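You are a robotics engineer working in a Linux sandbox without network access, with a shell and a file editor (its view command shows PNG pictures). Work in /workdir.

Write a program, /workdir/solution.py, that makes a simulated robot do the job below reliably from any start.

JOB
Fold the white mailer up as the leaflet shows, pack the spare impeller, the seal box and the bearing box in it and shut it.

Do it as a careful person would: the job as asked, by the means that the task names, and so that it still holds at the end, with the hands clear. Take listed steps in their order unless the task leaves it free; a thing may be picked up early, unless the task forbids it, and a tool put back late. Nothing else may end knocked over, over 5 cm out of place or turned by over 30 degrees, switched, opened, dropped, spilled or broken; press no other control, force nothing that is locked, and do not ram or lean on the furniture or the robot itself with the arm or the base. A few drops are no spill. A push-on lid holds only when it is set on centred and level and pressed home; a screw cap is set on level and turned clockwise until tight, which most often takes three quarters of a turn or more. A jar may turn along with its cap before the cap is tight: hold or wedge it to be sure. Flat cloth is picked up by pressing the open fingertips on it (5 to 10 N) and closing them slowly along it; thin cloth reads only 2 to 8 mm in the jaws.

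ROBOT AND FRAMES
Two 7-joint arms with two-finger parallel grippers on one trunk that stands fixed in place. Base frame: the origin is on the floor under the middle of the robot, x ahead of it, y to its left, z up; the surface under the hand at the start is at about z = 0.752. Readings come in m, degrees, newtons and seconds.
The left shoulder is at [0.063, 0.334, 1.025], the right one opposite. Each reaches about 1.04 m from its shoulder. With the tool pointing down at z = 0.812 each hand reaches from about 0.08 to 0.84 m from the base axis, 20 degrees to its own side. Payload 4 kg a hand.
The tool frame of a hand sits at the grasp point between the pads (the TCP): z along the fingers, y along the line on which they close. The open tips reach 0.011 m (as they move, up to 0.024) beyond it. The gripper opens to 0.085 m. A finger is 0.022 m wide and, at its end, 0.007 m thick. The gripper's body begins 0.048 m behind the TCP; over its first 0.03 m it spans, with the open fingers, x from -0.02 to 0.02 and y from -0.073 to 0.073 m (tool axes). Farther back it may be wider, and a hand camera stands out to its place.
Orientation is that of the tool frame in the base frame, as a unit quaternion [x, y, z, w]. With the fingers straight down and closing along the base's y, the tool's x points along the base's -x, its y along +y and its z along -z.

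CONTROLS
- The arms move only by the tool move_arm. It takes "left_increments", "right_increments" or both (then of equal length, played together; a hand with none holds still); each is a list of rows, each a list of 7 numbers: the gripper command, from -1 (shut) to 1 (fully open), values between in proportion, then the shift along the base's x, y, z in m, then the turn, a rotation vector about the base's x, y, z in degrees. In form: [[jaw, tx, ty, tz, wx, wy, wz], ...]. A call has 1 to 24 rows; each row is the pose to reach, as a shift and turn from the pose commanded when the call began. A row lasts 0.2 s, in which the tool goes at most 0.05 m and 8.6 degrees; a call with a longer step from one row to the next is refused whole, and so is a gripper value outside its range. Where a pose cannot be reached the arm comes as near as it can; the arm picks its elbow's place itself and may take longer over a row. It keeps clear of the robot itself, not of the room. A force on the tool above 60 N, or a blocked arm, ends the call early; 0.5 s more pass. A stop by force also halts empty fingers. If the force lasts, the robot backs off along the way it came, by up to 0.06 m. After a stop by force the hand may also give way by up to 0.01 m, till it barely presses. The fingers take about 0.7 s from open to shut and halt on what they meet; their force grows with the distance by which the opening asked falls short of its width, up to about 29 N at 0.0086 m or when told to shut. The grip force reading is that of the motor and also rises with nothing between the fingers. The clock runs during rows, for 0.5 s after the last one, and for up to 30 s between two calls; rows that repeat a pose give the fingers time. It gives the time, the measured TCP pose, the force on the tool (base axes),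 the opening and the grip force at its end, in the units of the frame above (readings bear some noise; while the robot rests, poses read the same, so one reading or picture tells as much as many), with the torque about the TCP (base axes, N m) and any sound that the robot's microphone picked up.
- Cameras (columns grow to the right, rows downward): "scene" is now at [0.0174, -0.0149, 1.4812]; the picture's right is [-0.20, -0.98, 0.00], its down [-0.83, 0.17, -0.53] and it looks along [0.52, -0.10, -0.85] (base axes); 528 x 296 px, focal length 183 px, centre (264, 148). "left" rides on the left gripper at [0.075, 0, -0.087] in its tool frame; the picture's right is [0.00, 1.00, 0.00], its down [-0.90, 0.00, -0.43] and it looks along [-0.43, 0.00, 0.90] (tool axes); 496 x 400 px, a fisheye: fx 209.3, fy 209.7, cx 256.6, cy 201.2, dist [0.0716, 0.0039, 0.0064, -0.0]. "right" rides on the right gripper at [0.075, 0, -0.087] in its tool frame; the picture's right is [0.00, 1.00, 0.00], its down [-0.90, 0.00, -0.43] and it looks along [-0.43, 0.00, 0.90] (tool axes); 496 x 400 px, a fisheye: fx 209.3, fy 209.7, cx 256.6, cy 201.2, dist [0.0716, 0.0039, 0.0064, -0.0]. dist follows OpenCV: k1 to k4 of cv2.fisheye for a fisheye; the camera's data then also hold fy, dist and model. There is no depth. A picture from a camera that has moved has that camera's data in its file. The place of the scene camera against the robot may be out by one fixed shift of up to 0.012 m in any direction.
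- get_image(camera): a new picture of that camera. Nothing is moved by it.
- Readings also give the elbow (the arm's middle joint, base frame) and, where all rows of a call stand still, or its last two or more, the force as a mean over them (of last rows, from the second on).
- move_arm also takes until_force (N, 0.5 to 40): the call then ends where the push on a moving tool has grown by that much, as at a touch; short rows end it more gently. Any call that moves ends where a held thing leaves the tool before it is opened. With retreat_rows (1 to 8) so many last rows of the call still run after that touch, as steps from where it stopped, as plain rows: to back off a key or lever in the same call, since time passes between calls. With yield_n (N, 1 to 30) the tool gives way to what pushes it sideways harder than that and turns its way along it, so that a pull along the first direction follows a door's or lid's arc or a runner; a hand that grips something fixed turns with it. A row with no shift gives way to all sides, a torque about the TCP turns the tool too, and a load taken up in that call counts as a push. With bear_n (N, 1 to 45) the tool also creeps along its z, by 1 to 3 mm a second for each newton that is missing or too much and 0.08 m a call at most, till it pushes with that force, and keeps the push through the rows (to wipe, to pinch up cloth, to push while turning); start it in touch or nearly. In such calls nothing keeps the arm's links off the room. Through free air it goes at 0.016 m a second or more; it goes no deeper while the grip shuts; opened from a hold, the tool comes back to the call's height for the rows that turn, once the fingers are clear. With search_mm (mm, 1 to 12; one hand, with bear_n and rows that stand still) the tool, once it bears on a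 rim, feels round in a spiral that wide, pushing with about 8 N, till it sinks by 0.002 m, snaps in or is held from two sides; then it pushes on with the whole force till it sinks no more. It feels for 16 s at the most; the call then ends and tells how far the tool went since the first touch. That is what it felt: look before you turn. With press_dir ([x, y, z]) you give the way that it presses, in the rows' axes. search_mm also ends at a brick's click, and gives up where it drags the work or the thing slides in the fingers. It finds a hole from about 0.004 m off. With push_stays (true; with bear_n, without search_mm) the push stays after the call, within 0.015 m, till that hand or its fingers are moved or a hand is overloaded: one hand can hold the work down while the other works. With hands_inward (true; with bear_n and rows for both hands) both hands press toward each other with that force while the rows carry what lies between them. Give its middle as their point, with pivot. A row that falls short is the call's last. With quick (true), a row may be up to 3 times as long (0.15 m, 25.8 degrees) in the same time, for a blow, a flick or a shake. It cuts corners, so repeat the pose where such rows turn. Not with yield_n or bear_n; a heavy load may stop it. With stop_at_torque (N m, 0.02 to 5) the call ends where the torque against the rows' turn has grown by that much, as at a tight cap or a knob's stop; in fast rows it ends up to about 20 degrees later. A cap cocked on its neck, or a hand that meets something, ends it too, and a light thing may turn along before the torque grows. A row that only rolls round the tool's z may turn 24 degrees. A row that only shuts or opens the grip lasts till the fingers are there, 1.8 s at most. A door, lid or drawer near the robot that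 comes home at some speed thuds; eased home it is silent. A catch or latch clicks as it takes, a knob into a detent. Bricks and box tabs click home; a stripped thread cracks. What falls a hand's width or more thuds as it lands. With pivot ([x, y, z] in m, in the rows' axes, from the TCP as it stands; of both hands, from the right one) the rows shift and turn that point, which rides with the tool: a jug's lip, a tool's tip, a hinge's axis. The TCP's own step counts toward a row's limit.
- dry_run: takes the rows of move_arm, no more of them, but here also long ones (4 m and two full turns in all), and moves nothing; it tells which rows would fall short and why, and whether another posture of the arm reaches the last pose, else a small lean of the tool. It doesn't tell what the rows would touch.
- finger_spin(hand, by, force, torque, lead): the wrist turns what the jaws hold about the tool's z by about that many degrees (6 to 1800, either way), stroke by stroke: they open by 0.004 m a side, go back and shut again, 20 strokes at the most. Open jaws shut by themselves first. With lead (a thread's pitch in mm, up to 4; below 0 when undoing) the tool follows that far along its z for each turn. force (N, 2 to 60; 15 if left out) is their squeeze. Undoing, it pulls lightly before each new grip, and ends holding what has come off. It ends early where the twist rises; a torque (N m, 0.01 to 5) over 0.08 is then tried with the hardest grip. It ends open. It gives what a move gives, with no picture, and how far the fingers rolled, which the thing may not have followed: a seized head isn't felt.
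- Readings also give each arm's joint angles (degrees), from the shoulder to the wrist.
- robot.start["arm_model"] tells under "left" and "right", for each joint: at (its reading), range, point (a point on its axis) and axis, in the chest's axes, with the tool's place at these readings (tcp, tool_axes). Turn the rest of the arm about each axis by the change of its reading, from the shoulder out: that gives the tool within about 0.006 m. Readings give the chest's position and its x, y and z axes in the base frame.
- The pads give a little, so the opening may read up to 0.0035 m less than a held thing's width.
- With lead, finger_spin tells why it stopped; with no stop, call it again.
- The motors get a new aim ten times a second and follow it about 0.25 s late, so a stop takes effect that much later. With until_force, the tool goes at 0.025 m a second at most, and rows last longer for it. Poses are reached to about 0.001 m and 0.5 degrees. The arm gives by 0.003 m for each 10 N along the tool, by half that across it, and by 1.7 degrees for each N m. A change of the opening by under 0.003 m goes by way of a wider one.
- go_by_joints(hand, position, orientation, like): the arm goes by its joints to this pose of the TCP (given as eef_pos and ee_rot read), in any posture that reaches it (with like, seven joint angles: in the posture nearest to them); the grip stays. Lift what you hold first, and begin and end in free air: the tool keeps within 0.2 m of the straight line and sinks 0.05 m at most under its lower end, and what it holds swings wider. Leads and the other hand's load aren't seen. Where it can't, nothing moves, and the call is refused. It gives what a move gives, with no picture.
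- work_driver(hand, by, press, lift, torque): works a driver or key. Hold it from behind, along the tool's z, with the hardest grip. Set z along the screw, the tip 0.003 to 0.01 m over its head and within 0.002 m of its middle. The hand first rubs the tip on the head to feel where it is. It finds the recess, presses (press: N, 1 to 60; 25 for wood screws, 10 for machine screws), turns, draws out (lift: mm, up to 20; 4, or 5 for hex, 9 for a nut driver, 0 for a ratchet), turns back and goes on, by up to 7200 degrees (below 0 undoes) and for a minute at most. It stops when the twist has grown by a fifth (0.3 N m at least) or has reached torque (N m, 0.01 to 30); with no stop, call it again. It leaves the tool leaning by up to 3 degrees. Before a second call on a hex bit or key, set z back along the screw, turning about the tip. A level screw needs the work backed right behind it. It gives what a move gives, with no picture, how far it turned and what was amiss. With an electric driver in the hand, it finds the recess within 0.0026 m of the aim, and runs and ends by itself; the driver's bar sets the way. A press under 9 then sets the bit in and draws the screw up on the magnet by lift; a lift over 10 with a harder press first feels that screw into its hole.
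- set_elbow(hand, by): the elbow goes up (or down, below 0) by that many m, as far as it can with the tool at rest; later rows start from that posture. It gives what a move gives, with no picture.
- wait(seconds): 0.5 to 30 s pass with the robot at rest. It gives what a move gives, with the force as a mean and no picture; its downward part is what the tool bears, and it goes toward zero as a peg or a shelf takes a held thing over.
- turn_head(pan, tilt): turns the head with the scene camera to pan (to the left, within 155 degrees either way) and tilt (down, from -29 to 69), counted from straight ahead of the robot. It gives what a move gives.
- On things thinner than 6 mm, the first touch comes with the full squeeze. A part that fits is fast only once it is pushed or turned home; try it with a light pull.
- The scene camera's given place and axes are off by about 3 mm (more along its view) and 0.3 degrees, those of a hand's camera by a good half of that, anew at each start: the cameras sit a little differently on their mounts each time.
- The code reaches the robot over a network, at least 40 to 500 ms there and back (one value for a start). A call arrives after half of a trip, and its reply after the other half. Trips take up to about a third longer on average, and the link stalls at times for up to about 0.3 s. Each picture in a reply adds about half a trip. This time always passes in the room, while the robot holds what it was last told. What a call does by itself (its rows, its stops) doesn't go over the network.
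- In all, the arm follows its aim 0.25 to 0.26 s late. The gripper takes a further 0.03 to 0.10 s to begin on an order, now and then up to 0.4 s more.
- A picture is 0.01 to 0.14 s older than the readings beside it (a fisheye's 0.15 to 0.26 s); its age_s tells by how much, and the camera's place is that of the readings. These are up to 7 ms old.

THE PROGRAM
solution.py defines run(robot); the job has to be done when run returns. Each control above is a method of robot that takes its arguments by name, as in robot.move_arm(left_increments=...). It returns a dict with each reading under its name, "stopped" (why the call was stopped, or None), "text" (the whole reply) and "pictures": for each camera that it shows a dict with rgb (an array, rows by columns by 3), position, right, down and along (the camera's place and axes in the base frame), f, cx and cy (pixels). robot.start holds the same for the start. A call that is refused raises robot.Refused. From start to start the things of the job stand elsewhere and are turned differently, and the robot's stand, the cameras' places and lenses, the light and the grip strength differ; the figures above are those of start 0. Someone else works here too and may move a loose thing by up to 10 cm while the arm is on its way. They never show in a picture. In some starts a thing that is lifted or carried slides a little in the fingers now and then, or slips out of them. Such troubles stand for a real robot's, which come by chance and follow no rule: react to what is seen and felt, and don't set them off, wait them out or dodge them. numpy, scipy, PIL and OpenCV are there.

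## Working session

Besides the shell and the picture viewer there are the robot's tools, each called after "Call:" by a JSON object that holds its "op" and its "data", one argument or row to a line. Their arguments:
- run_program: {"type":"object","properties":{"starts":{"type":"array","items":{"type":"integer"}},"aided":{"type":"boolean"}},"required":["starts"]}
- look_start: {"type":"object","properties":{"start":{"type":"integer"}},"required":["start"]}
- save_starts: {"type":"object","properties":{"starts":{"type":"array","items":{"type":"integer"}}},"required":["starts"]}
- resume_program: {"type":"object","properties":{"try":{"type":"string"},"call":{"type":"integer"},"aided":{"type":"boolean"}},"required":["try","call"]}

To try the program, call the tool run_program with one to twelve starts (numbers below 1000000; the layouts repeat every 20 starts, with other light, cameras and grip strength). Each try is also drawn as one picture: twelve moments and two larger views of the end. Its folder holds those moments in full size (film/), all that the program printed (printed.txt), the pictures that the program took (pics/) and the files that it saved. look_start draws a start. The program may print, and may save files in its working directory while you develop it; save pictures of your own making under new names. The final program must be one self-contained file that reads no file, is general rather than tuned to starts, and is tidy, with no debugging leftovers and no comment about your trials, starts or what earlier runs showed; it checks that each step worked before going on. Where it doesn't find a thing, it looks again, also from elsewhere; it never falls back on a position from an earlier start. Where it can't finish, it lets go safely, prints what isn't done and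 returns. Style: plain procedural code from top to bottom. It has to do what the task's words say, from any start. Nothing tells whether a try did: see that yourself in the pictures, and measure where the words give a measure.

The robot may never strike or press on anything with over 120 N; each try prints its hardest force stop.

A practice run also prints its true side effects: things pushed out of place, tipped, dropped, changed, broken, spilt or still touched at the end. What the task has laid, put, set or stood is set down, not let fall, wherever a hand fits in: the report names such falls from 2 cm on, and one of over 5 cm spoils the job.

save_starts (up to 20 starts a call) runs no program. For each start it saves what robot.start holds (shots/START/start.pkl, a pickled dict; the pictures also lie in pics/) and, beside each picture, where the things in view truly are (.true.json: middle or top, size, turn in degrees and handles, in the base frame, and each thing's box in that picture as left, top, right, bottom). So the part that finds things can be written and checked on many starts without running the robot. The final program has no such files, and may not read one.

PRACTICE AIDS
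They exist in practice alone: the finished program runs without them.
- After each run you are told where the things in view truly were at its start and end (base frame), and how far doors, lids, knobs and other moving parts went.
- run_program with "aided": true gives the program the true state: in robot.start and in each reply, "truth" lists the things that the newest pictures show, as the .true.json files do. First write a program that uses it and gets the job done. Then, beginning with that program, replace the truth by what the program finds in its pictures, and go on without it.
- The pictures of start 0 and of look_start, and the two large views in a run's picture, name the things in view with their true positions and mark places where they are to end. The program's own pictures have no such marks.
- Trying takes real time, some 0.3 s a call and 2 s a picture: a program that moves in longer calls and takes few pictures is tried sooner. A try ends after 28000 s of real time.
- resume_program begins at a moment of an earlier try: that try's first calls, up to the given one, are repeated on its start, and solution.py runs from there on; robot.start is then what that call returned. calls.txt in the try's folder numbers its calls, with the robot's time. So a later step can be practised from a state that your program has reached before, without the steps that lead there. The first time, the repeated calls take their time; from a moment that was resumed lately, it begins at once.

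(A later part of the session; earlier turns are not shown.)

```bash
cd /workdir; wc -l src/*; cat src/a_head.py src/b_shape.py src/c_vision.py
```

```text
   56 src/a_head.py
   73 src/b_shape.py
  209 src/c_vision.py
  215 src/d_motion.py
   86 src/e_look.py
  162 src/f_parts.py
  309 src/g_fold.py
   46 src/h_main.py
 1156 total
"""Fold the white mailer, pack the three spares in it and shut it.

Lengths are in mm and angles in degrees. The box frame has its origin on the
table under the middle of the mailer's floor, u to the right, v toward the lid
and z up. A side s is +1 for the right and -1 for the left.
"""
import cv2
import numpy as np
from scipy.spatial.transform import Rotation

TABLE = 752.0
HALF = 1.35             # half the thickness of the card
WALL_V = 51.4           # creases of the front and back walls
WALL_U = 93.4           # creases of the side walls
RIM = 76.0              # height of the lid's hinge
LID = 99.7              # from the lid's hinge to the tuck's crease
HANDS = ("left", "right")
PARTS = {"spare impeller": (56, 56), "seal box": (56, 42), "bearing box": (44, 44)}
PART_HEIGHT = 16.0

state = {}


class Trouble(Exception):
    """A step did not work."""


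def sind(a):
    return np.sin(np.radians(a))


def cosd(a):
    return np.cos(np.radians(a))


def wrap(a, period=360):
    return (a + period / 2) % period - period / 2


def turned(p, a):
    """Points or vectors turned about the vertical."""
    p = np.array(p, float)
    p[..., :2] = p[..., :2] @ [[cosd(a), sind(a)], [-sind(a), cosd(a)]]
    return p


def to_base(p, place=None):
    x, y, yaw = state["box"] if place is None else place
    return turned(p, yaw) + [x, y, TABLE][:np.shape(p)[-1]]


def to_box(p, place=None):
    x, y, yaw = state["box"] if place is None else place
    return turned(np.array(p) - [x, y, TABLE][:np.shape(p)[-1]], -yaw)


# ---------------------------------------------------------------- shapes

def mirrored(half):
    return half + [(-u, v) for u, v in reversed(half)]


def mailer_panels():
    """name: (parent, point on the crease, crease axis, outline on the flat blank)"""
    ear = [(90, 55), (134, 55), (138, 59), (138, 109), (113, 122.5), (90, 124)]
    wing = [(81.5, 127.5), (100, 131), (118, 141), (135, 155), (148.5, 170), (148.5, 196), (81.5, 219.5)]
    panels = {
        "floor": (None, None, None, mirrored([(WALL_U, -WALL_V), (WALL_U, WALL_V)])),
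        "front": ("floor", (0, -WALL_V), (-1, 0), mirrored([(90, -126), (90, -WALL_V)])),
        "back": ("floor", (0, WALL_V), (1, 0), mirrored([(90, WALL_V), (90, 125.8)])),
        "lid": ("back", (0, 125.8), (1, 0), mirrored([(82.5, 125.8), (82.5, 225.5)])),
        "tuck": ("lid", (0, 225.5), (1, 0), mirrored([(78, 225.5), (78, 275), (72, 289), (58, 295)])),
    }
    for s in (1, -1):
        for name, parent, crease, outline in (
                ("back ear", "back", 90, ear),
                ("front ear", "front", 90, [(u, -v) for u, v in ear]),
                ("outer", "floor", WALL_U, [(WALL_U, -53.5), (168, -53.5), (168, 53.5), (WALL_U, 53.5)]),
                ("top", ("outer", s), 168, [(168, -49), (175, -49), (175, 49), (168, 49)]),
                ("inner", ("top", s), 175, [(175, -49), (248.5, -46), (248.5, 46), (175, 49)]),
                ("wing", "lid", 81.5, wing)):
            panels[name, s] = (parent, (s * crease, 0), (0, -s), [(s * u, v) for u, v in outline])
    return panels


def rim_points(outline, half, step):
    """Points along an outline on both faces of a slab, each with a second point just ahead of it."""
    corners = np.array(outline, float)
    points, ahead = [], []
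    for a, b in zip(corners, np.roll(corners, -1, 0)):
        length = np.linalg.norm(b - a)
        n = max(1, round(length / step))
        points.append(a + np.outer(np.arange(n) + 0.5, b - a) / n)
        ahead.append(points[-1] + (b - a) / length)
    return np.array([[np.c_[np.vstack(p), np.full(len(np.vstack(p)), z)] for z in (-half, half)]
                     for p in (points, ahead)])


PANELS = mailer_panels()
RIMS = {name: rim_points(panel[3], HALF, 4) for name, panel in PANELS.items()}


def mailer_shape(values):
    """The slabs of the mailer in the base frame, from its place and the angles of its creases."""
    frames = {}
    for name, (parent, pivot, axis, _) in PANELS.items():
        if parent is None:
            frames[name] = turned(np.eye(3), values["yaw"]).T, np.array([values["x"], values["y"], TABLE + HALF])
            continue
        axes, origin = frames[parent]
        fold = cv2.Rodrigues(np.r_[axis, 0.0] * np.radians(values.get(name, 0)))[0]
        pivot = np.r_[pivot, 0.0]
        frames[name] = axes @ fold, origin + axes @ (pivot - fold @ pivot)
    return [RIMS[name] @ axes.T + origin for name, (axes, origin) in frames.items()]


def part_outline(name):
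    a, b = np.array(PARTS[name]) / 2
    if name == "spare impeller":
        return np.array([(a * cosd(t), a * sind(t)) for t in range(0, 360, 10)])
    return np.array(mirrored([(a, -b), (a, b)]))


def draw_blank(image, pixels, value=1):
    """Fill the flat blank into a map; pixels turns box points into its columns and rows."""
    for panel in PANELS.values():
        cv2.fillPoly(image, [np.int32(np.round(pixels(np.array(panel[3], float)) * 16))], value, shift=4)


# ---------------------------------------------------------------- seeing

def greenness(rgb):
    red, green, blue = cv2.split(rgb)
    return np.minimum(green - red, 2 * (green - blue)) / (red + green + blue + 60) / 0.12


def prepared(picture, camera):
    """A picture balanced on the green mat, with its place in mm and a map that is 1 on the mat."""
    rgb = cv2.GaussianBlur(picture["rgb"].astype(np.float32), (0, 0), 0.7)
    mat = greenness(rgb) > 0.4
    if mat.any():
        rgb *= np.float32([66, 110, 90]) / np.median(rgb[mat], axis=0)
    return dict(picture, camera=camera, rgb=rgb, green=np.clip(greenness(rgb), -0.3, 1.0),
                position=np.array(picture["position"]) * 1000,
                axes=np.array([picture["right"], picture["down"], picture["along"]]))


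def see(camera):
    return prepared(state["robot"].get_image(camera=camera)["pictures"][camera], camera)


def project(view, points, mount=None):
    """Pixels of base points. A mount error is a shift and a small turn in the camera's axes."""
    p = (points - view["position"]) @ view["axes"].T
    mount = state["mounts"].get(view["camera"]) if mount is None else mount
    if mount is not None:
        p = p - mount[:3] + np.cross(np.radians(mount[3:]), p)
    if "dist" in view:
        r = np.hypot(p[..., 0], p[..., 1]) + 1e-9
        t = np.arctan2(r, p[..., 2])
        scale = t * np.polyval(np.r_[view["dist"][::-1], 1], t * t) / r
    else:
        scale = 1 / np.maximum(p[..., 2], 1e-3)
    return p[..., :2] * scale[..., None] * [view["f"], view.get("fy", view["f"])] + [view["cx"], view["cy"]]


def sample(image, pixels):
    pixels = np.clip(pixels, -50, 2000).astype(np.float32)
    return cv2.remap(image, pixels[..., 0], pixels[..., 1], cv2.INTER_LINEAR)


def outline_matches(view, slabs, reach, mount):
    """Pair the points on a shape's silhouette with the nearest steps to green in the picture.

    Gives for each pair the point's index and face, the outward normal and the pixel of the
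    step, and the number of silhouette points that have the mat beside them.
    """
    cover = np.zeros(view["green"].shape, np.uint8)
    pixels = [project(view, slab, mount) for slab in slabs]
    for slab in pixels:
        for share in (0, 0.33, 0.67, 1):
            face = slab[0, 0] + share * (slab[0, 1] - slab[0, 0])
            cv2.fillPoly(cover, [np.int32(np.clip(face, -2000, 2000) * 16)], 1, shift=4)
    points, ahead = np.concatenate(pixels, axis=2)
    normal = (ahead[0] - points[0])[:, ::-1] * [1, -1]
    normal /= np.linalg.norm(normal, axis=1, keepdims=True) + 1e-9
    index, normal = np.tile(np.arange(len(normal)), 2), np.vstack([normal, -normal])
    face = np.argmax((points[:, index] * normal).sum(-1), axis=0)
    at = points[face, index]
    beyond = sample(cover, at[:, None] + normal[:, None] * np.array([[2.5], [5.0]]))
    inside = (at > 8).all(1) & (at < np.array(cover.shape[::-1]) - 8).all(1)
    keep = inside & (beyond.max(1) == 0) & (sample(cover, (at - 2.5 * normal)[:, None])[:, 0] > 0)
    index, face, normal, at = index[keep], face[keep], normal[keep], at[keep]
    if len(index) == 0:
        return index, face, normal, at, 0
    steps = np.arange(-reach - 3, reach + 3.1, 0.5)
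    profile = sample(view["green"], at[:, None] + normal[:, None] * steps[:, None])
    kernel = np.float32([[-1, -2, -3, -4, -4, -3, 0, 3, 4, 4, 3, 2, 1]]) / 17
    rise = cv2.filter2D(profile, -1, kernel)
    crest = (rise > 0.35) & (rise >= cv2.dilate(rise, np.ones((1, 3))))
    best = 6 + np.argmax((crest * (rise + 1 - 0.4 * np.abs(steps) / reach))[:, 6:-6], axis=1)
    before, peak, after = (rise[np.arange(len(best)), best + k] for k in (-1, 0, 1))
    shift = steps[best] + 0.5 * np.clip((after - before) / (2 * (2 * peak - before - after) + 1e-6), -1, 1)
    good = crest[np.arange(len(best)), best]
    found = at + normal * shift[:, None]
    return index[good], face[good], normal[good], found[good], int((profile.max(1) > 0.6).sum())


def fit(views, shape, guess, spread, reaches=(14, 9, 6, 4, 3, 3)):
    """Fit the values named in spread (their uncertainty) so that a shape's silhouette meets the pictures.

    Values named (camera, 0..5) are mount errors. Gives the values, the number of silhouette
    points that match and their share of those that could.
    """
    spread = dict(spread, bleed=0.5)
    names, sigma = list(spread), np.array(list(spread.values()), float)
    values = {**dict.fromkeys(names, 0.0), **guess}
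    start = np.array([values[name] for name in names])

    def mount(values, view):
        if (view["camera"], 0) in values:
            return np.array([values[view["camera"], k] for k in range(6)])

    def misses(values, matches):
        points = np.concatenate(shape(values), axis=2)[0]
        return np.concatenate([
            ((project(view, points[face, index], mount(values, view)) - found) * normal).sum(1) + values["bleed"]
            for view, (index, face, normal, found, _) in zip(views, matches)])

    for reach in reaches:
        matches = [outline_matches(view, shape(values), reach, mount(values, view)) for view in views]
        miss = misses(values, matches)
        slope = np.array([(misses({**values, name: values[name] + 0.01}, matches) - miss) / 0.01 for name in names]).T
        now = np.array([values[name] for name in names])
        step = np.zeros(len(names))
        for _ in range(4):
            weight = 0.3 / (1 + ((miss + slope @ step) / (0.25 * reach)) ** 2) ** 2
            step = -np.linalg.solve(slope.T * weight @ slope + np.diag(sigma ** -2),
                                    slope.T * weight @ miss + (now - start) / sigma ** 2)
        values.update(zip(names, now + step))
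    count = int((np.abs(miss + slope @ step) < 1.5).sum())
    return values, count, count / max(1, sum(match[4] for match in matches))


CELL = 4.0
GRID = np.stack(np.meshgrid(np.arange(120, 1040, CELL), np.arange(-800, 800, CELL), indexing="ij"), -1)


def map_pixels(points):
    return (np.asarray(points)[..., 1::-1] - GRID[0, 0, ::-1]) / CELL


def from_above(view, layer, height=0, grid=GRID):
    """A picture's layer as it lies on a level plane over the table."""
    return sample(view[layer], project(view, np.dstack([grid, np.full(grid.shape[:2], TABLE + height)])))


def search_mailer(view, folds, yaws):
    """The place where the mailer, folded as given, fills a gap in the mat best."""
    card = 1 - np.clip(from_above(view, "green"), 0, 1)
    card = cv2.copyMakeBorder(card, 100, 100, 100, 100, cv2.BORDER_CONSTANT, value=1)
    x, y, _ = state["box"]
    eye = view["position"]
    best = (-np.inf, None)
    for yaw in yaws:
        shadow = np.zeros((201, 201), np.float32)
        for slab in mailer_shape({**folds, "x": x, "y": y, "yaw": yaw}):
            ray = slab[0, 0] - eye
            flat = eye + ray * (TABLE - eye[2]) / ray[:, 2:]
            cv2.fillPoly(shadow, [np.int32((flat[:, 1::-1] - [y, x]) / CELL * 16 + 1600)], 1, shift=4)
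        around = cv2.dilate(shadow, np.ones((13, 13))) - shadow
        score = cv2.matchTemplate(card, shadow / shadow.sum() - around / around.sum(), cv2.TM_CCORR)
        cell = np.unravel_index(np.argmax(score), score.shape)
        if score[cell] > best[0]:
            best = (score[cell], np.r_[GRID[cell], yaw])
    return best[1]


def measure_mat(views):
    """The mat's front edge and its right and left edges."""
    green = np.max([from_above(view, "green") for view in views], axis=0) > 0.6
    green = cv2.morphologyEx(green.astype(np.uint8), cv2.MORPH_OPEN, np.ones((5, 5)))
    rows = np.flatnonzero(green.sum(1) * CELL > 450)
    if len(rows) < 50:
        raise Trouble("the table is not in view")
    columns = np.flatnonzero(green[rows[0]:rows[0] + 80].mean(0) > 0.4)
    return GRID[rows[0], 0, 0], GRID[0, columns[0], 1], GRID[0, columns[-1], 1]


def part_colour(view, name):
    """How much each pixel has a part's own colour, from 0 to 1."""
    red, green, blue = cv2.split(view["rgb"])
    if name == "bearing box":
        strength = red - 1.2 * green - 2 * np.maximum(0, green - blue)
    elif name == "seal box":
        strength = blue - 1.15 * green
    else:
        strength = np.minimum(np.minimum(red, green) - 1.5 * blue, 3 * np.minimum(red - 0.95 * green, 1.9 * green - red))
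    return np.clip(strength / (red + green + blue + 30) / 0.08, 0, 1)


def disc(radius):
    n = int(np.ceil(radius))
    return np.float32(np.hypot(*np.mgrid[-n:n + 1, -n:n + 1]) <= radius)


def search_part(views, name, allowed):
    """The most likely place of a part among the allowed map cells, and how clear it is there."""
    inner, outer = disc(26 / CELL), disc(56 / CELL)
    ring = outer - np.pad(disc(40 / CELL), 4)
    scores = []
    for view in views:
        colour = from_above(dict(view, colour=part_colour(view, name)), "colour", 10)
        scores.append(cv2.filter2D(colour, -1, inner / inner.sum()) - 1.5 * cv2.filter2D(colour, -1, ring / ring.sum()))
    score = np.sort(scores, axis=0)[-2:].mean(0) * allowed
    cell = np.unravel_index(np.argmax(score), score.shape)
    return score[cell], GRID[cell]


def measure_part(view, name, near):
    """The place of a part from its outline in a close picture, or None."""
    half = 2.0 if name == "spare impeller" else PART_HEIGHT / 2
    rim = rim_points(part_outline(name), half, 2.5) + [0, 0, half]

    def shape(values):
        return [to_base(rim, (values["x"], values["y"], values["yaw"]))]

    colour = cv2.morphologyEx(part_colour(view, name), cv2.MORPH_CLOSE, disc(12).astype(np.uint8))
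    for ground in (view["green"], 1 - colour):
        tries = [fit([dict(view, green=ground)], shape, dict(x=near[0], y=near[1], yaw=yaw),
                     dict(x=15, y=15, yaw=20), (12, 7, 4, 3))
                 for yaw in ((0,) if name == "spare impeller" else range(0, 180, 30))]
        values, count, _ = max(tries, key=lambda result: result[1])
        if count > 0.6 * rim.shape[2]:
            return np.array([values["x"], values["y"], values["yaw"]])
    return None
```

```bash
cd /workdir; cat src/d_motion.py src/e_look.py src/f_parts.py
```

```text
# ---------------------------------------------------------------- moving
# A hand's pose is [fingertips x, y, z, lean toward x, toward y, roll, opening] in the base frame.

UPRIGHT = Rotation.from_quat([0, 1, 0, 0])
DOWN = (0, 0, -1)


def hands_of(s):
    """The hand on side s and the other one."""
    return ("right", "left")[::s]


def tip_length(gap):
    """How far the fingertips reach beyond the TCP at an opening."""
    return (np.sqrt(57.1 ** 2 - (gap / 2 - 5) ** 2) - 43) * 0.94 + 11


def attitude(q):
    lean = Rotation.from_rotvec([-q[4], q[3], 0], degrees=True)
    return lean * Rotation.from_euler("z", q[5], degrees=True) * UPRIGHT


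def tcp(q):
    return q[:3] - attitude(q).apply([0, 0, tip_length(q[6])])


def as_pose(tips, rotation, gap, near_roll):
    up = -rotation.apply([0, 0, 1])
    lean = up[:2] / (np.hypot(*up[:2]) + 1e-9) * np.degrees(np.arccos(min(up[2], 1)))
    leaning = Rotation.from_rotvec([-lean[1], lean[0], 0], degrees=True)
    roll = (leaning.inv() * rotation * UPRIGHT.inv()).as_rotvec(degrees=True)[2]
    return np.r_[tips, lean, near_roll + wrap(roll - near_roll), gap]


def direction(d):
    return turned(d, state["box"][2]) / np.linalg.norm(d)


def pose(point, lean=(0, 0), roll=0, gap=0, against=None, place=None):
    """The fingertips at a point of the box frame; at roll 0 the jaws close along u, camera in front.

    With against, the corner of the tips that leads in that direction is level with the point.
    """
    yaw = (state["box"] if place is None else place)[2]
    q = np.r_[to_base(point, place), turned(lean, yaw), roll + yaw + 90, gap]
    if against is not None:
        n = turned(against, yaw) / np.linalg.norm(against)
        local = np.abs(attitude(q).inv().apply(n))
        q[:3] -= n * (11 * local[0] + (7 + gap / 2) * local[1])
    return q


def on_panel(point, normal, lean, roll=0):
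    """The shut fingertips pushing a panel along its normal, at a point of its middle plane."""
    normal = np.array(normal)
    return pose(np.array(point) - HALF * normal, lean, roll, against=normal)


def swung(q, pivot, axis, angle):
    """A pose carried round an axis of the box frame."""
    turn = Rotation.from_rotvec(direction(axis) * angle, degrees=True)
    centre = to_base(pivot)
    return as_pose(centre + turn.apply(q[:3] - centre), turn * attitude(q), q[6], q[5])


def shifted(hand, by, gap=None):
    q = state[hand].copy()
    q[:3] += turned(by, state["box"][2])
    q[6] = q[6] if gap is None else gap
    return q


def opening(hand):
    return state["reading"][hand + "_finger_gap"] * 1000


def force(hand):
    return turned(state["reading"][hand + "_ft_force"], -state["box"][2])


def measured(hand, gap):
    reading = state["reading"]
    rotation = Rotation.from_quat(reading[hand + "_ee_rot"])
    tips = np.array(reading[hand + "_eef_pos"]) * 1000 + rotation.apply([0, 0, tip_length(gap)])
    return as_pose(tips, rotation, gap, state[hand][5] if hand in state else 0)


def tips_at(hand):
    return to_box(measured(hand, np.clip(opening(hand), 0, 85))[:3])


def between(a, b, step, turn):
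    """Rows from the poses a to the poses b, none longer than step and turn."""
    def fits(rows):
        return all(np.linalg.norm(tcp(p) - tcp(q)) <= 49 and np.degrees((attitude(p) * attitude(q).inv()).magnitude()) <= turn
                   for path in rows.values() for p, q in zip(path, path[1:]))

    n = max(max((np.linalg.norm(b[h][:3] - a[h][:3]) + 0.4 * np.linalg.norm(b[h][3:5] - a[h][3:5])) / step,
                np.linalg.norm(b[h][3:6] - a[h][3:6]) / turn, 1) for h in b)
    n = int(np.ceil(n - 1e-6))
    while not fits({h: np.linspace(a[h], b[h], n + 1) for h in b}):
        n += 1
    return [{h: a[h] + (b[h] - a[h]) * k / n for h in b} for k in range(1, n + 1)]


def send(rows, options):
    """One call of move_arm. Gives the reason for a stop, or None."""
    increments = {
        hand + "_increments": [
            np.r_[np.clip(row[hand][6] / 42.5 - 1, -1, 1), (tcp(row[hand]) - tcp(state[hand])) / 1000,
                  (attitude(row[hand]) * attitude(state[hand]).inv()).as_rotvec(degrees=True)].tolist()
            for row in rows] for hand in rows[0]}
    reply = state["reading"] = state["robot"].move_arm(**increments, **options)
    state["clicks"] += "heard: click" in reply["text"]
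    stopped = reply["stopped"]
    for hand, q in rows[-1].items():
        if stopped:
            q = rows[stopped_row(stopped, len(rows)) - 1][hand]
        state[hand] = q
        here = measured(hand, q[6])
        off = np.linalg.norm(here[:3] - q[:3])
        if stopped or "bear_n" in options or off > 25:
            state[hand] = here
            state["adrift"].add(hand)
            if not stopped and "bear_n" not in options:
                stopped = f"the {hand} hand fell {off:.0f} mm short"
        elif hand in state["adrift"] and np.linalg.norm(force(hand)) < 3 and q[2] > TABLE + 15:
            state[hand] = here if off > 1.5 else q
            state["adrift"].discard(hand)
    return stopped


def stopped_row(text, count):
    words = text.replace(":", " ").split()
    number = words[words.index("row") + 1] if "row" in words[:-1] else ""
    return min(int(number), count) if number.isdigit() else count


def move(left=None, right=None, step=45, turn=8.4, hold=0, carrying=False, **options):
    """Take one or both hands through their poses, in step with each other.

    Gives False where a touch that was asked for ended the move.
    """
    goals = {hand: np.atleast_2d(goal) for hand, goal in zip(HANDS, (left, right)) if goal is not None}
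    rows = [{hand: state[hand] for hand in goals}]
    for k in range(max(len(goal) for goal in goals.values())):
        rows += between(rows[-1], {hand: goal[min(k, len(goal) - 1)] for hand, goal in goals.items()}, step, turn)
    rows = rows[1:] + rows[-1:] * hold
    for _ in range(60):
        if not rows:
            return True
        stopped = send(rows[:24], options)
        if not stopped:
            rows = rows[24:]
        elif "left the tool" in stopped and not carrying:
            row = stopped_row(stopped, len(rows[:24]))
            rows = between(state, rows[row - 1], step, turn) + rows[row:]
        elif "until_force" in options and "left the tool" not in stopped:
            return False
        else:
            raise Trouble(stopped)
    raise Trouble("a move kept stopping")


def move_one(hand, goal, **options):
    return move(**{hand: goal}, **options)


def move_pair(s, near=None, far=None, **options):
    """Move the hand on side s (near) and the other one (far)."""
    return move(**dict(zip(hands_of(s), (near, far))), **options)


def settle_arm(hand, q):
    """Go to a pose in free air by the joints, with the elbow up and out."""
    roll = 145 - q[5] if hand == "left" else 145 + q[5]
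    q = np.r_[tcp(q) + attitude(q).apply([0, 0, tip_length(state[hand][6])]), q[3:6], state[hand][6]]
    try:
        state["reading"] = state["robot"].go_by_joints(
            hand=hand, position=(tcp(q) / 1000).tolist(), orientation=attitude(q).as_quat().tolist(),
            like=[-10, 30, -50, 88, 22, 76, float(np.clip(roll, -170, 170))])
        state[hand] = q
        state["adrift"].discard(hand)
    except state["robot"].Refused:
        move_one(hand, q)


def pause(seconds):
    state["reading"] = state["robot"].wait(seconds=seconds)


def landing(point, lean, roll=0, gap=0):
    """An eased descent onto a point."""
    return [pose(np.add(point, (0, 0, rise)), lean, roll, gap, DOWN) for rise in (45, 22, 9, 3, 0)]


def press(hand, newtons, height):
    """Hold the work down with a hand until that hand next moves."""
    move_one(hand, state[hand], hold=3, bear_n=newtons, press_dir=list(DOWN), push_stays=True)
    if abs(tips_at(hand)[2] - height) > 8:
        raise Trouble("the holding hand did not land on the card")


def release(hand, by=(0, 0, 35)):
    move_one(hand, shifted(hand, by))
    state[hand] = measured(hand, state[hand][6])
    state["adrift"].discard(hand)


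def pinch(hand, q):
    move_one(hand, q, hold=3)
    if not 1.0 < opening(hand) < 6.5:
        raise Trouble("the fingers missed the card")


# ---------------------------------------------------------------- finding things

def lookout(s):
    return pose((240 * s, 70, 180))


def look_around(width=270):
    """Pictures of the whole table from all three cameras."""
    for s in (-1, 1):
        settle_arm(hands_of(s)[0], pose((width * s, 0, 260), place=(430, 0, -90)))
    move(left=shifted("left", (0, 0, 0), 0), right=shifted("right", (0, 0, 0), 0), hold=2)
    return [see(camera) for camera in ("scene", *HANDS)]


def fit_mailer(views, place, folds, extra=None):
    spread = {"x": 20, "y": 20, "yaw": 8, **dict.fromkeys(folds, 5), **(extra or {})}
    return fit(views, mailer_shape, {**folds, **dict(zip(("x", "y", "yaw"), place))}, spread)


def survey():
    """Find the mat and the blank, and calibrate the hand cameras on the blank."""
    state["reading"] = state["robot"].turn_head(pan=0, tilt=58)
    for width in (270, 380, 200):
        views = look_around(width)
        state["mat"] = measure_mat(views)
        place = search_mailer(views[0], {}, range(-180, 180, 4))
        values, count, share = fit_mailer(views[1:], place, {})
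        if count > 150 and share > 0.3:
            break
    else:
        raise Trouble("the mailer was not found")
    middle = to_base((0, 60), place)
    over = (min(middle[0], 560), middle[1], -90)
    close = []
    for v, roll in ((40, 0), (-60, 180)):
        move(left=pose((-150, v, 150), roll=roll, place=over), right=pose((150, v, 150), roll=-roll, place=over))
        close += [see(hand) for hand in HANDS]
    mounts = {(hand, k): 1.5 if k < 3 else 0.2 for hand in HANDS for k in range(6)}
    values, count, share = fit_mailer(views[1:] + close, place, {}, mounts)
    if share < 0.85:
        raise Trouble("the mailer did not lie still")
    state["mounts"] = {hand: np.array([values[hand, k] for k in range(6)]) for hand in HANDS}
    state["box"] = np.array([values["x"], values["y"], values["yaw"]])
    state["mat"] = measure_mat(views[1:])
    move(left=pose((-200, 0, 150), place=over), right=pose((200, 0, 150), place=over))


def locate(views):
    """Measure the mailer's place and folds in pictures; where it has been moved, search for it."""
    values, count, share = fit_mailer(views, state["box"], state["folds"])
    if share < 0.7 or count < 60:
        yaws = state["box"][2] + (np.arange(-60, 61, 4) if state["folds"] else np.arange(-180, 180, 4))
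        place = search_mailer(see("scene"), state["folds"], yaws)
        values, count, share = max((values, count, share), fit_mailer(views, place, state["folds"]), key=lambda r: r[1])
    if share < 0.5 or count < 40:
        raise Trouble("the mailer is not as expected")
    state["box"] = np.array([values["x"], values["y"], wrap(values["yaw"] + 90) - 90])
    return values


def look():
    """Take both hands to their lookouts beside the mailer and locate it."""
    move(left=lookout(-1), right=lookout(1))
    for s in (-1, 1):
        settle_arm(hands_of(s)[0], lookout(s))
    return locate([see(hand) for hand in HANDS])


def on_mat(margin):
    front, right, left = state["mat"]
    x, y = GRID[..., 0], GRID[..., 1]
    return (x > front + margin) & (x < front + 490 - margin) & (y > right + margin) & (y < left - margin)


def find_parts(names):
    """The rough places of parts on the table."""
    for width in (270, 400, 170):
        views = look_around(width)
        found = {name: search_part(views, name, on_mat(12)) for name in names}
        state["parts"].update({name: np.r_[place, 0] for name, (score, place) in found.items() if score > 0.1})
        names = [name for name, (score, _) in found.items() if score <= 0.1]
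        if not names:
            return
    raise Trouble("not found: " + ", ".join(names))


# ---------------------------------------------------------------- handling the parts

def roll_for(hand, yaw):
    """The roll nearest to the robot's front, within the wrist's range, that lines the jaws up with yaw."""
    return (yaw + 90) % 180 if hand == "left" else -((-yaw - 90) % 180)


def part_pose(place, height, gap, lean=0, squeeze=0):
    """The jaws across a part at (x, y, roll), the lowest corner of the tips at a height."""
    q = pose((0, 0, height), (0, -lean), 0, gap, DOWN, (place[0], place[1], place[2] - 90))
    q[:2] += turned((0, (PART_HEIGHT / 2 - 4) * np.tan(np.radians(lean))), place[2] - 90)
    q[:3] += attitude(q).apply([0, 0, tip_length(gap - squeeze) - tip_length(gap)])
    q[6] -= squeeze
    return q


def best_grip(hand, name, lengthwise):
    """The roll and width with which the fingers come down farthest from the other parts."""
    place = state["parts"][name]
    if name == "spare impeller":
        ways = [(yaw, 56) for yaw in range(-90, 90, 30)]
    else:
        ways = [(place[2], PARTS[name][0]), (place[2] + 90, PARTS[name][1])]
    if lengthwise:
        ways = [way for way in ways if way[1] == PARTS[name][0]]
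    others = [other[:2] for key, other in state["parts"].items() if key != name]

    def merit(way):
        fingers = to_base([(side * (way[1] / 2 + 12), v) for side in (-1, 1) for v in (-11, 11)], (*place[:2], way[0]))
        room = min([np.linalg.norm(fingers - other, axis=1).min() for other in others] + [55])
        return room - 0.03 * abs(abs(roll_for(hand, way[0])) - 45)

    yaw, width = max(ways, key=merit)
    return roll_for(hand, yaw), width


def sight_part(hand, name):
    """Hover over a part until a close picture shows it under the hand."""
    for _ in range(4):
        place = state["parts"][name]
        move_one(hand, part_pose((*place[:2], state[hand][5]), 70, 76))
        view = see(hand)
        score, near = search_part([view], name, on_mat(12) & (np.linalg.norm(GRID - place[:2], axis=-1) < 150))
        if score < 0.1:
            break
        exact = measure_part(view, name, near)
        state["parts"][name] = np.r_[near, 0] if exact is None else exact
        if exact is not None and np.linalg.norm(exact[:2] - place[:2]) < 30:
            return
    raise Trouble(f"the {name} is not where it was seen")


def pick(name, lean=0, lengthwise=False):
    """Grip a part and lift it a little. Gives the hand, the grip's width and its height on the part."""
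    place = state["parts"][name]
    hand = "left" if place[1] > state["box"][1] else "right"
    move_one(hand, part_pose((*place[:2], state[hand][5]), 130, 76))
    sight_part(hand, name)
    roll, width = best_grip(hand, name, lengthwise)
    if abs(roll - state[hand][5]) > 10:
        move_one(hand, part_pose((*state["parts"][name][:2], roll), 70, 76))
        sight_part(hand, name)
    at = (*state["parts"][name][:2], roll)
    blank = np.zeros(GRID.shape[:2], np.uint8)
    draw_blank(blank, lambda p: map_pixels(to_base(p)))
    beside_card = not state["folds"] and blank[np.linalg.norm(GRID - at[:2], axis=-1) < width / 2 + 22].any()
    height = 4.0 if beside_card else 1.5
    move_one(hand, [part_pose(at, rise, width + 16, lean) for rise in (45, 26)])
    if not move_one(hand, part_pose(at, height, width + 16, lean), step=5, until_force=8):
        raise Trouble(f"a finger came down on the {name}")
    move_one(hand, [part_pose(at, height, width, lean, squeeze) for squeeze in (-6, 2, 12)], hold=3)
    move_one(hand, part_pose(at, height + 9, width, lean, 12), step=5, carrying=True)
    check_grip(hand, name, width)
    return hand, width, height


def check_grip(hand, name, width):
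    if abs(opening(hand) - width) > 7:
        raise Trouble(f"the {name} is not in the fingers")


def set_down(hand, name, at, height, width, lean, spare):
    """Lower a held part until it stands, then open the jaws by spare."""
    check_grip(hand, name, width)
    move_one(hand, part_pose(at, height - 1, width, lean, 12), step=5, until_force=6, carrying=True)
    if tips_at(hand)[2] > height + 12 + 11 * sind(lean):
        raise Trouble(f"the {name} came down on something")
    move_one(hand, part_pose(at, height + 0.5, width + spare, lean), hold=3)


def park(name, spot):
    """Carry a part low over the table to a free spot."""
    hand, width, height = pick(name)
    at = (*spot, state[hand][5])
    move_one(hand, shifted(hand, (0, 0, 11)), carrying=True)
    move_one(hand, part_pose(at, height + 20, width, 0, 12), step=30, carrying=True)
    set_down(hand, name, at, height, width, 0, 16)
    state["parts"][name] = np.r_[spot, state["parts"][name][2]]
    move_one(hand, [part_pose(at, rise, width + 16) for rise in (10, 130)])


def clear_the_way(route):
    """Move those parts aside that lie where the blank or the hands will pass."""
    busy = np.zeros(GRID.shape[:2], np.uint8)
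    for a, b in zip(route, route[1:]):
        for place in np.linspace(a, b, 25):
            draw_blank(busy, lambda p: map_pixels(to_base(p, place)))
    for area in (mirrored([(290, -20), (290, 5)]), mirrored([(180, -90), (180, 260)])):
        cv2.fillPoly(busy, [np.int32(map_pixels(to_base(area, route[-1])))], 1)
    room = cv2.distanceTransform(1 - busy, cv2.DIST_L2, 5) * CELL
    for _ in range(8):
        apart = {name: np.linalg.norm(GRID - place[:2], axis=-1) for name, place in state["parts"].items()}
        cells = {name: np.unravel_index(np.argmin(apart[name]), room.shape) for name in PARTS}
        crowding = {name: min(apart[other][cells[name]] for other in PARTS if other != name) for name in PARTS}
        in_the_way = [name for name in PARTS if room[cells[name]] < 55] or [name for name in PARTS if crowding[name] < 90]
        if not in_the_way:
            return
        name = max(in_the_way, key=lambda name: room[cells[name]])
        free = on_mat(55) & (room > 80) & (GRID[..., 0] < 680)
        for other in PARTS:
            free &= (apart[other] > 115) | (other == name)
        if not free.any():
            raise Trouble(f"no free spot for the {name}")
        try:
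            park(name, GRID[free][np.argmin(apart[name][free])])
        except Trouble as trouble:
            recover(trouble)
            find_parts(list(PARTS))
    raise Trouble("the parts could not be moved aside")


# For each part: where it is set down in the box, the hand's lean, and the u that it is then slid to.
PACKING = {"spare impeller": ((-14, 18), 18, -48), "seal box": ((14, -21), 0, 48), "bearing box": ((17, 25), 20, None)}


def pack(name):
    """Set a part down on the box's floor and slide it to its side."""
    (u, v), lean, end = PACKING[name]
    hand, width, height = pick(name, lean, lengthwise=True)
    s = 1 if hand == "right" else -1
    roll = state["box"][2] + 90

    def at(u):
        return (*to_base((u, v)), roll)

    def held(u, rise):
        return part_pose(at(u), height + rise, width, lean, 12)

    move_one(hand, shifted(hand, (0, 0, 11)), carrying=True)
    move_one(hand, [held(215 * s, 20), held(185 * s, 92), held(u, 92), held(u, 86)], step=35, carrying=True)
    set_down(hand, name, at(u), height + 2 * HALF, width, lean, 8)
    move_one(hand, part_pose(at(u), 30, width + 8, lean), step=10)
    if end is not None:
        back = -np.sign(end) * (width / 2 + 7)
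        move_one(hand, part_pose(at(u), 30, 0, lean), hold=3)
        move_one(hand, [part_pose(at(u + back * 1.15), rise, 0, lean) for rise in (30, 12, 4.5)], step=12)
        move_one(hand, part_pose(at(end + back), 4.5, 0, lean), step=5)
        move_one(hand, [part_pose(at(end + back * 1.15), rise, 0, lean) for rise in (5, 30)])
    move_one(hand, [part_pose(at(0), 110, state[hand][6], lean), part_pose(at(150 * s), 150, 0, lean), lookout(s)])
    del state["parts"][name]
```

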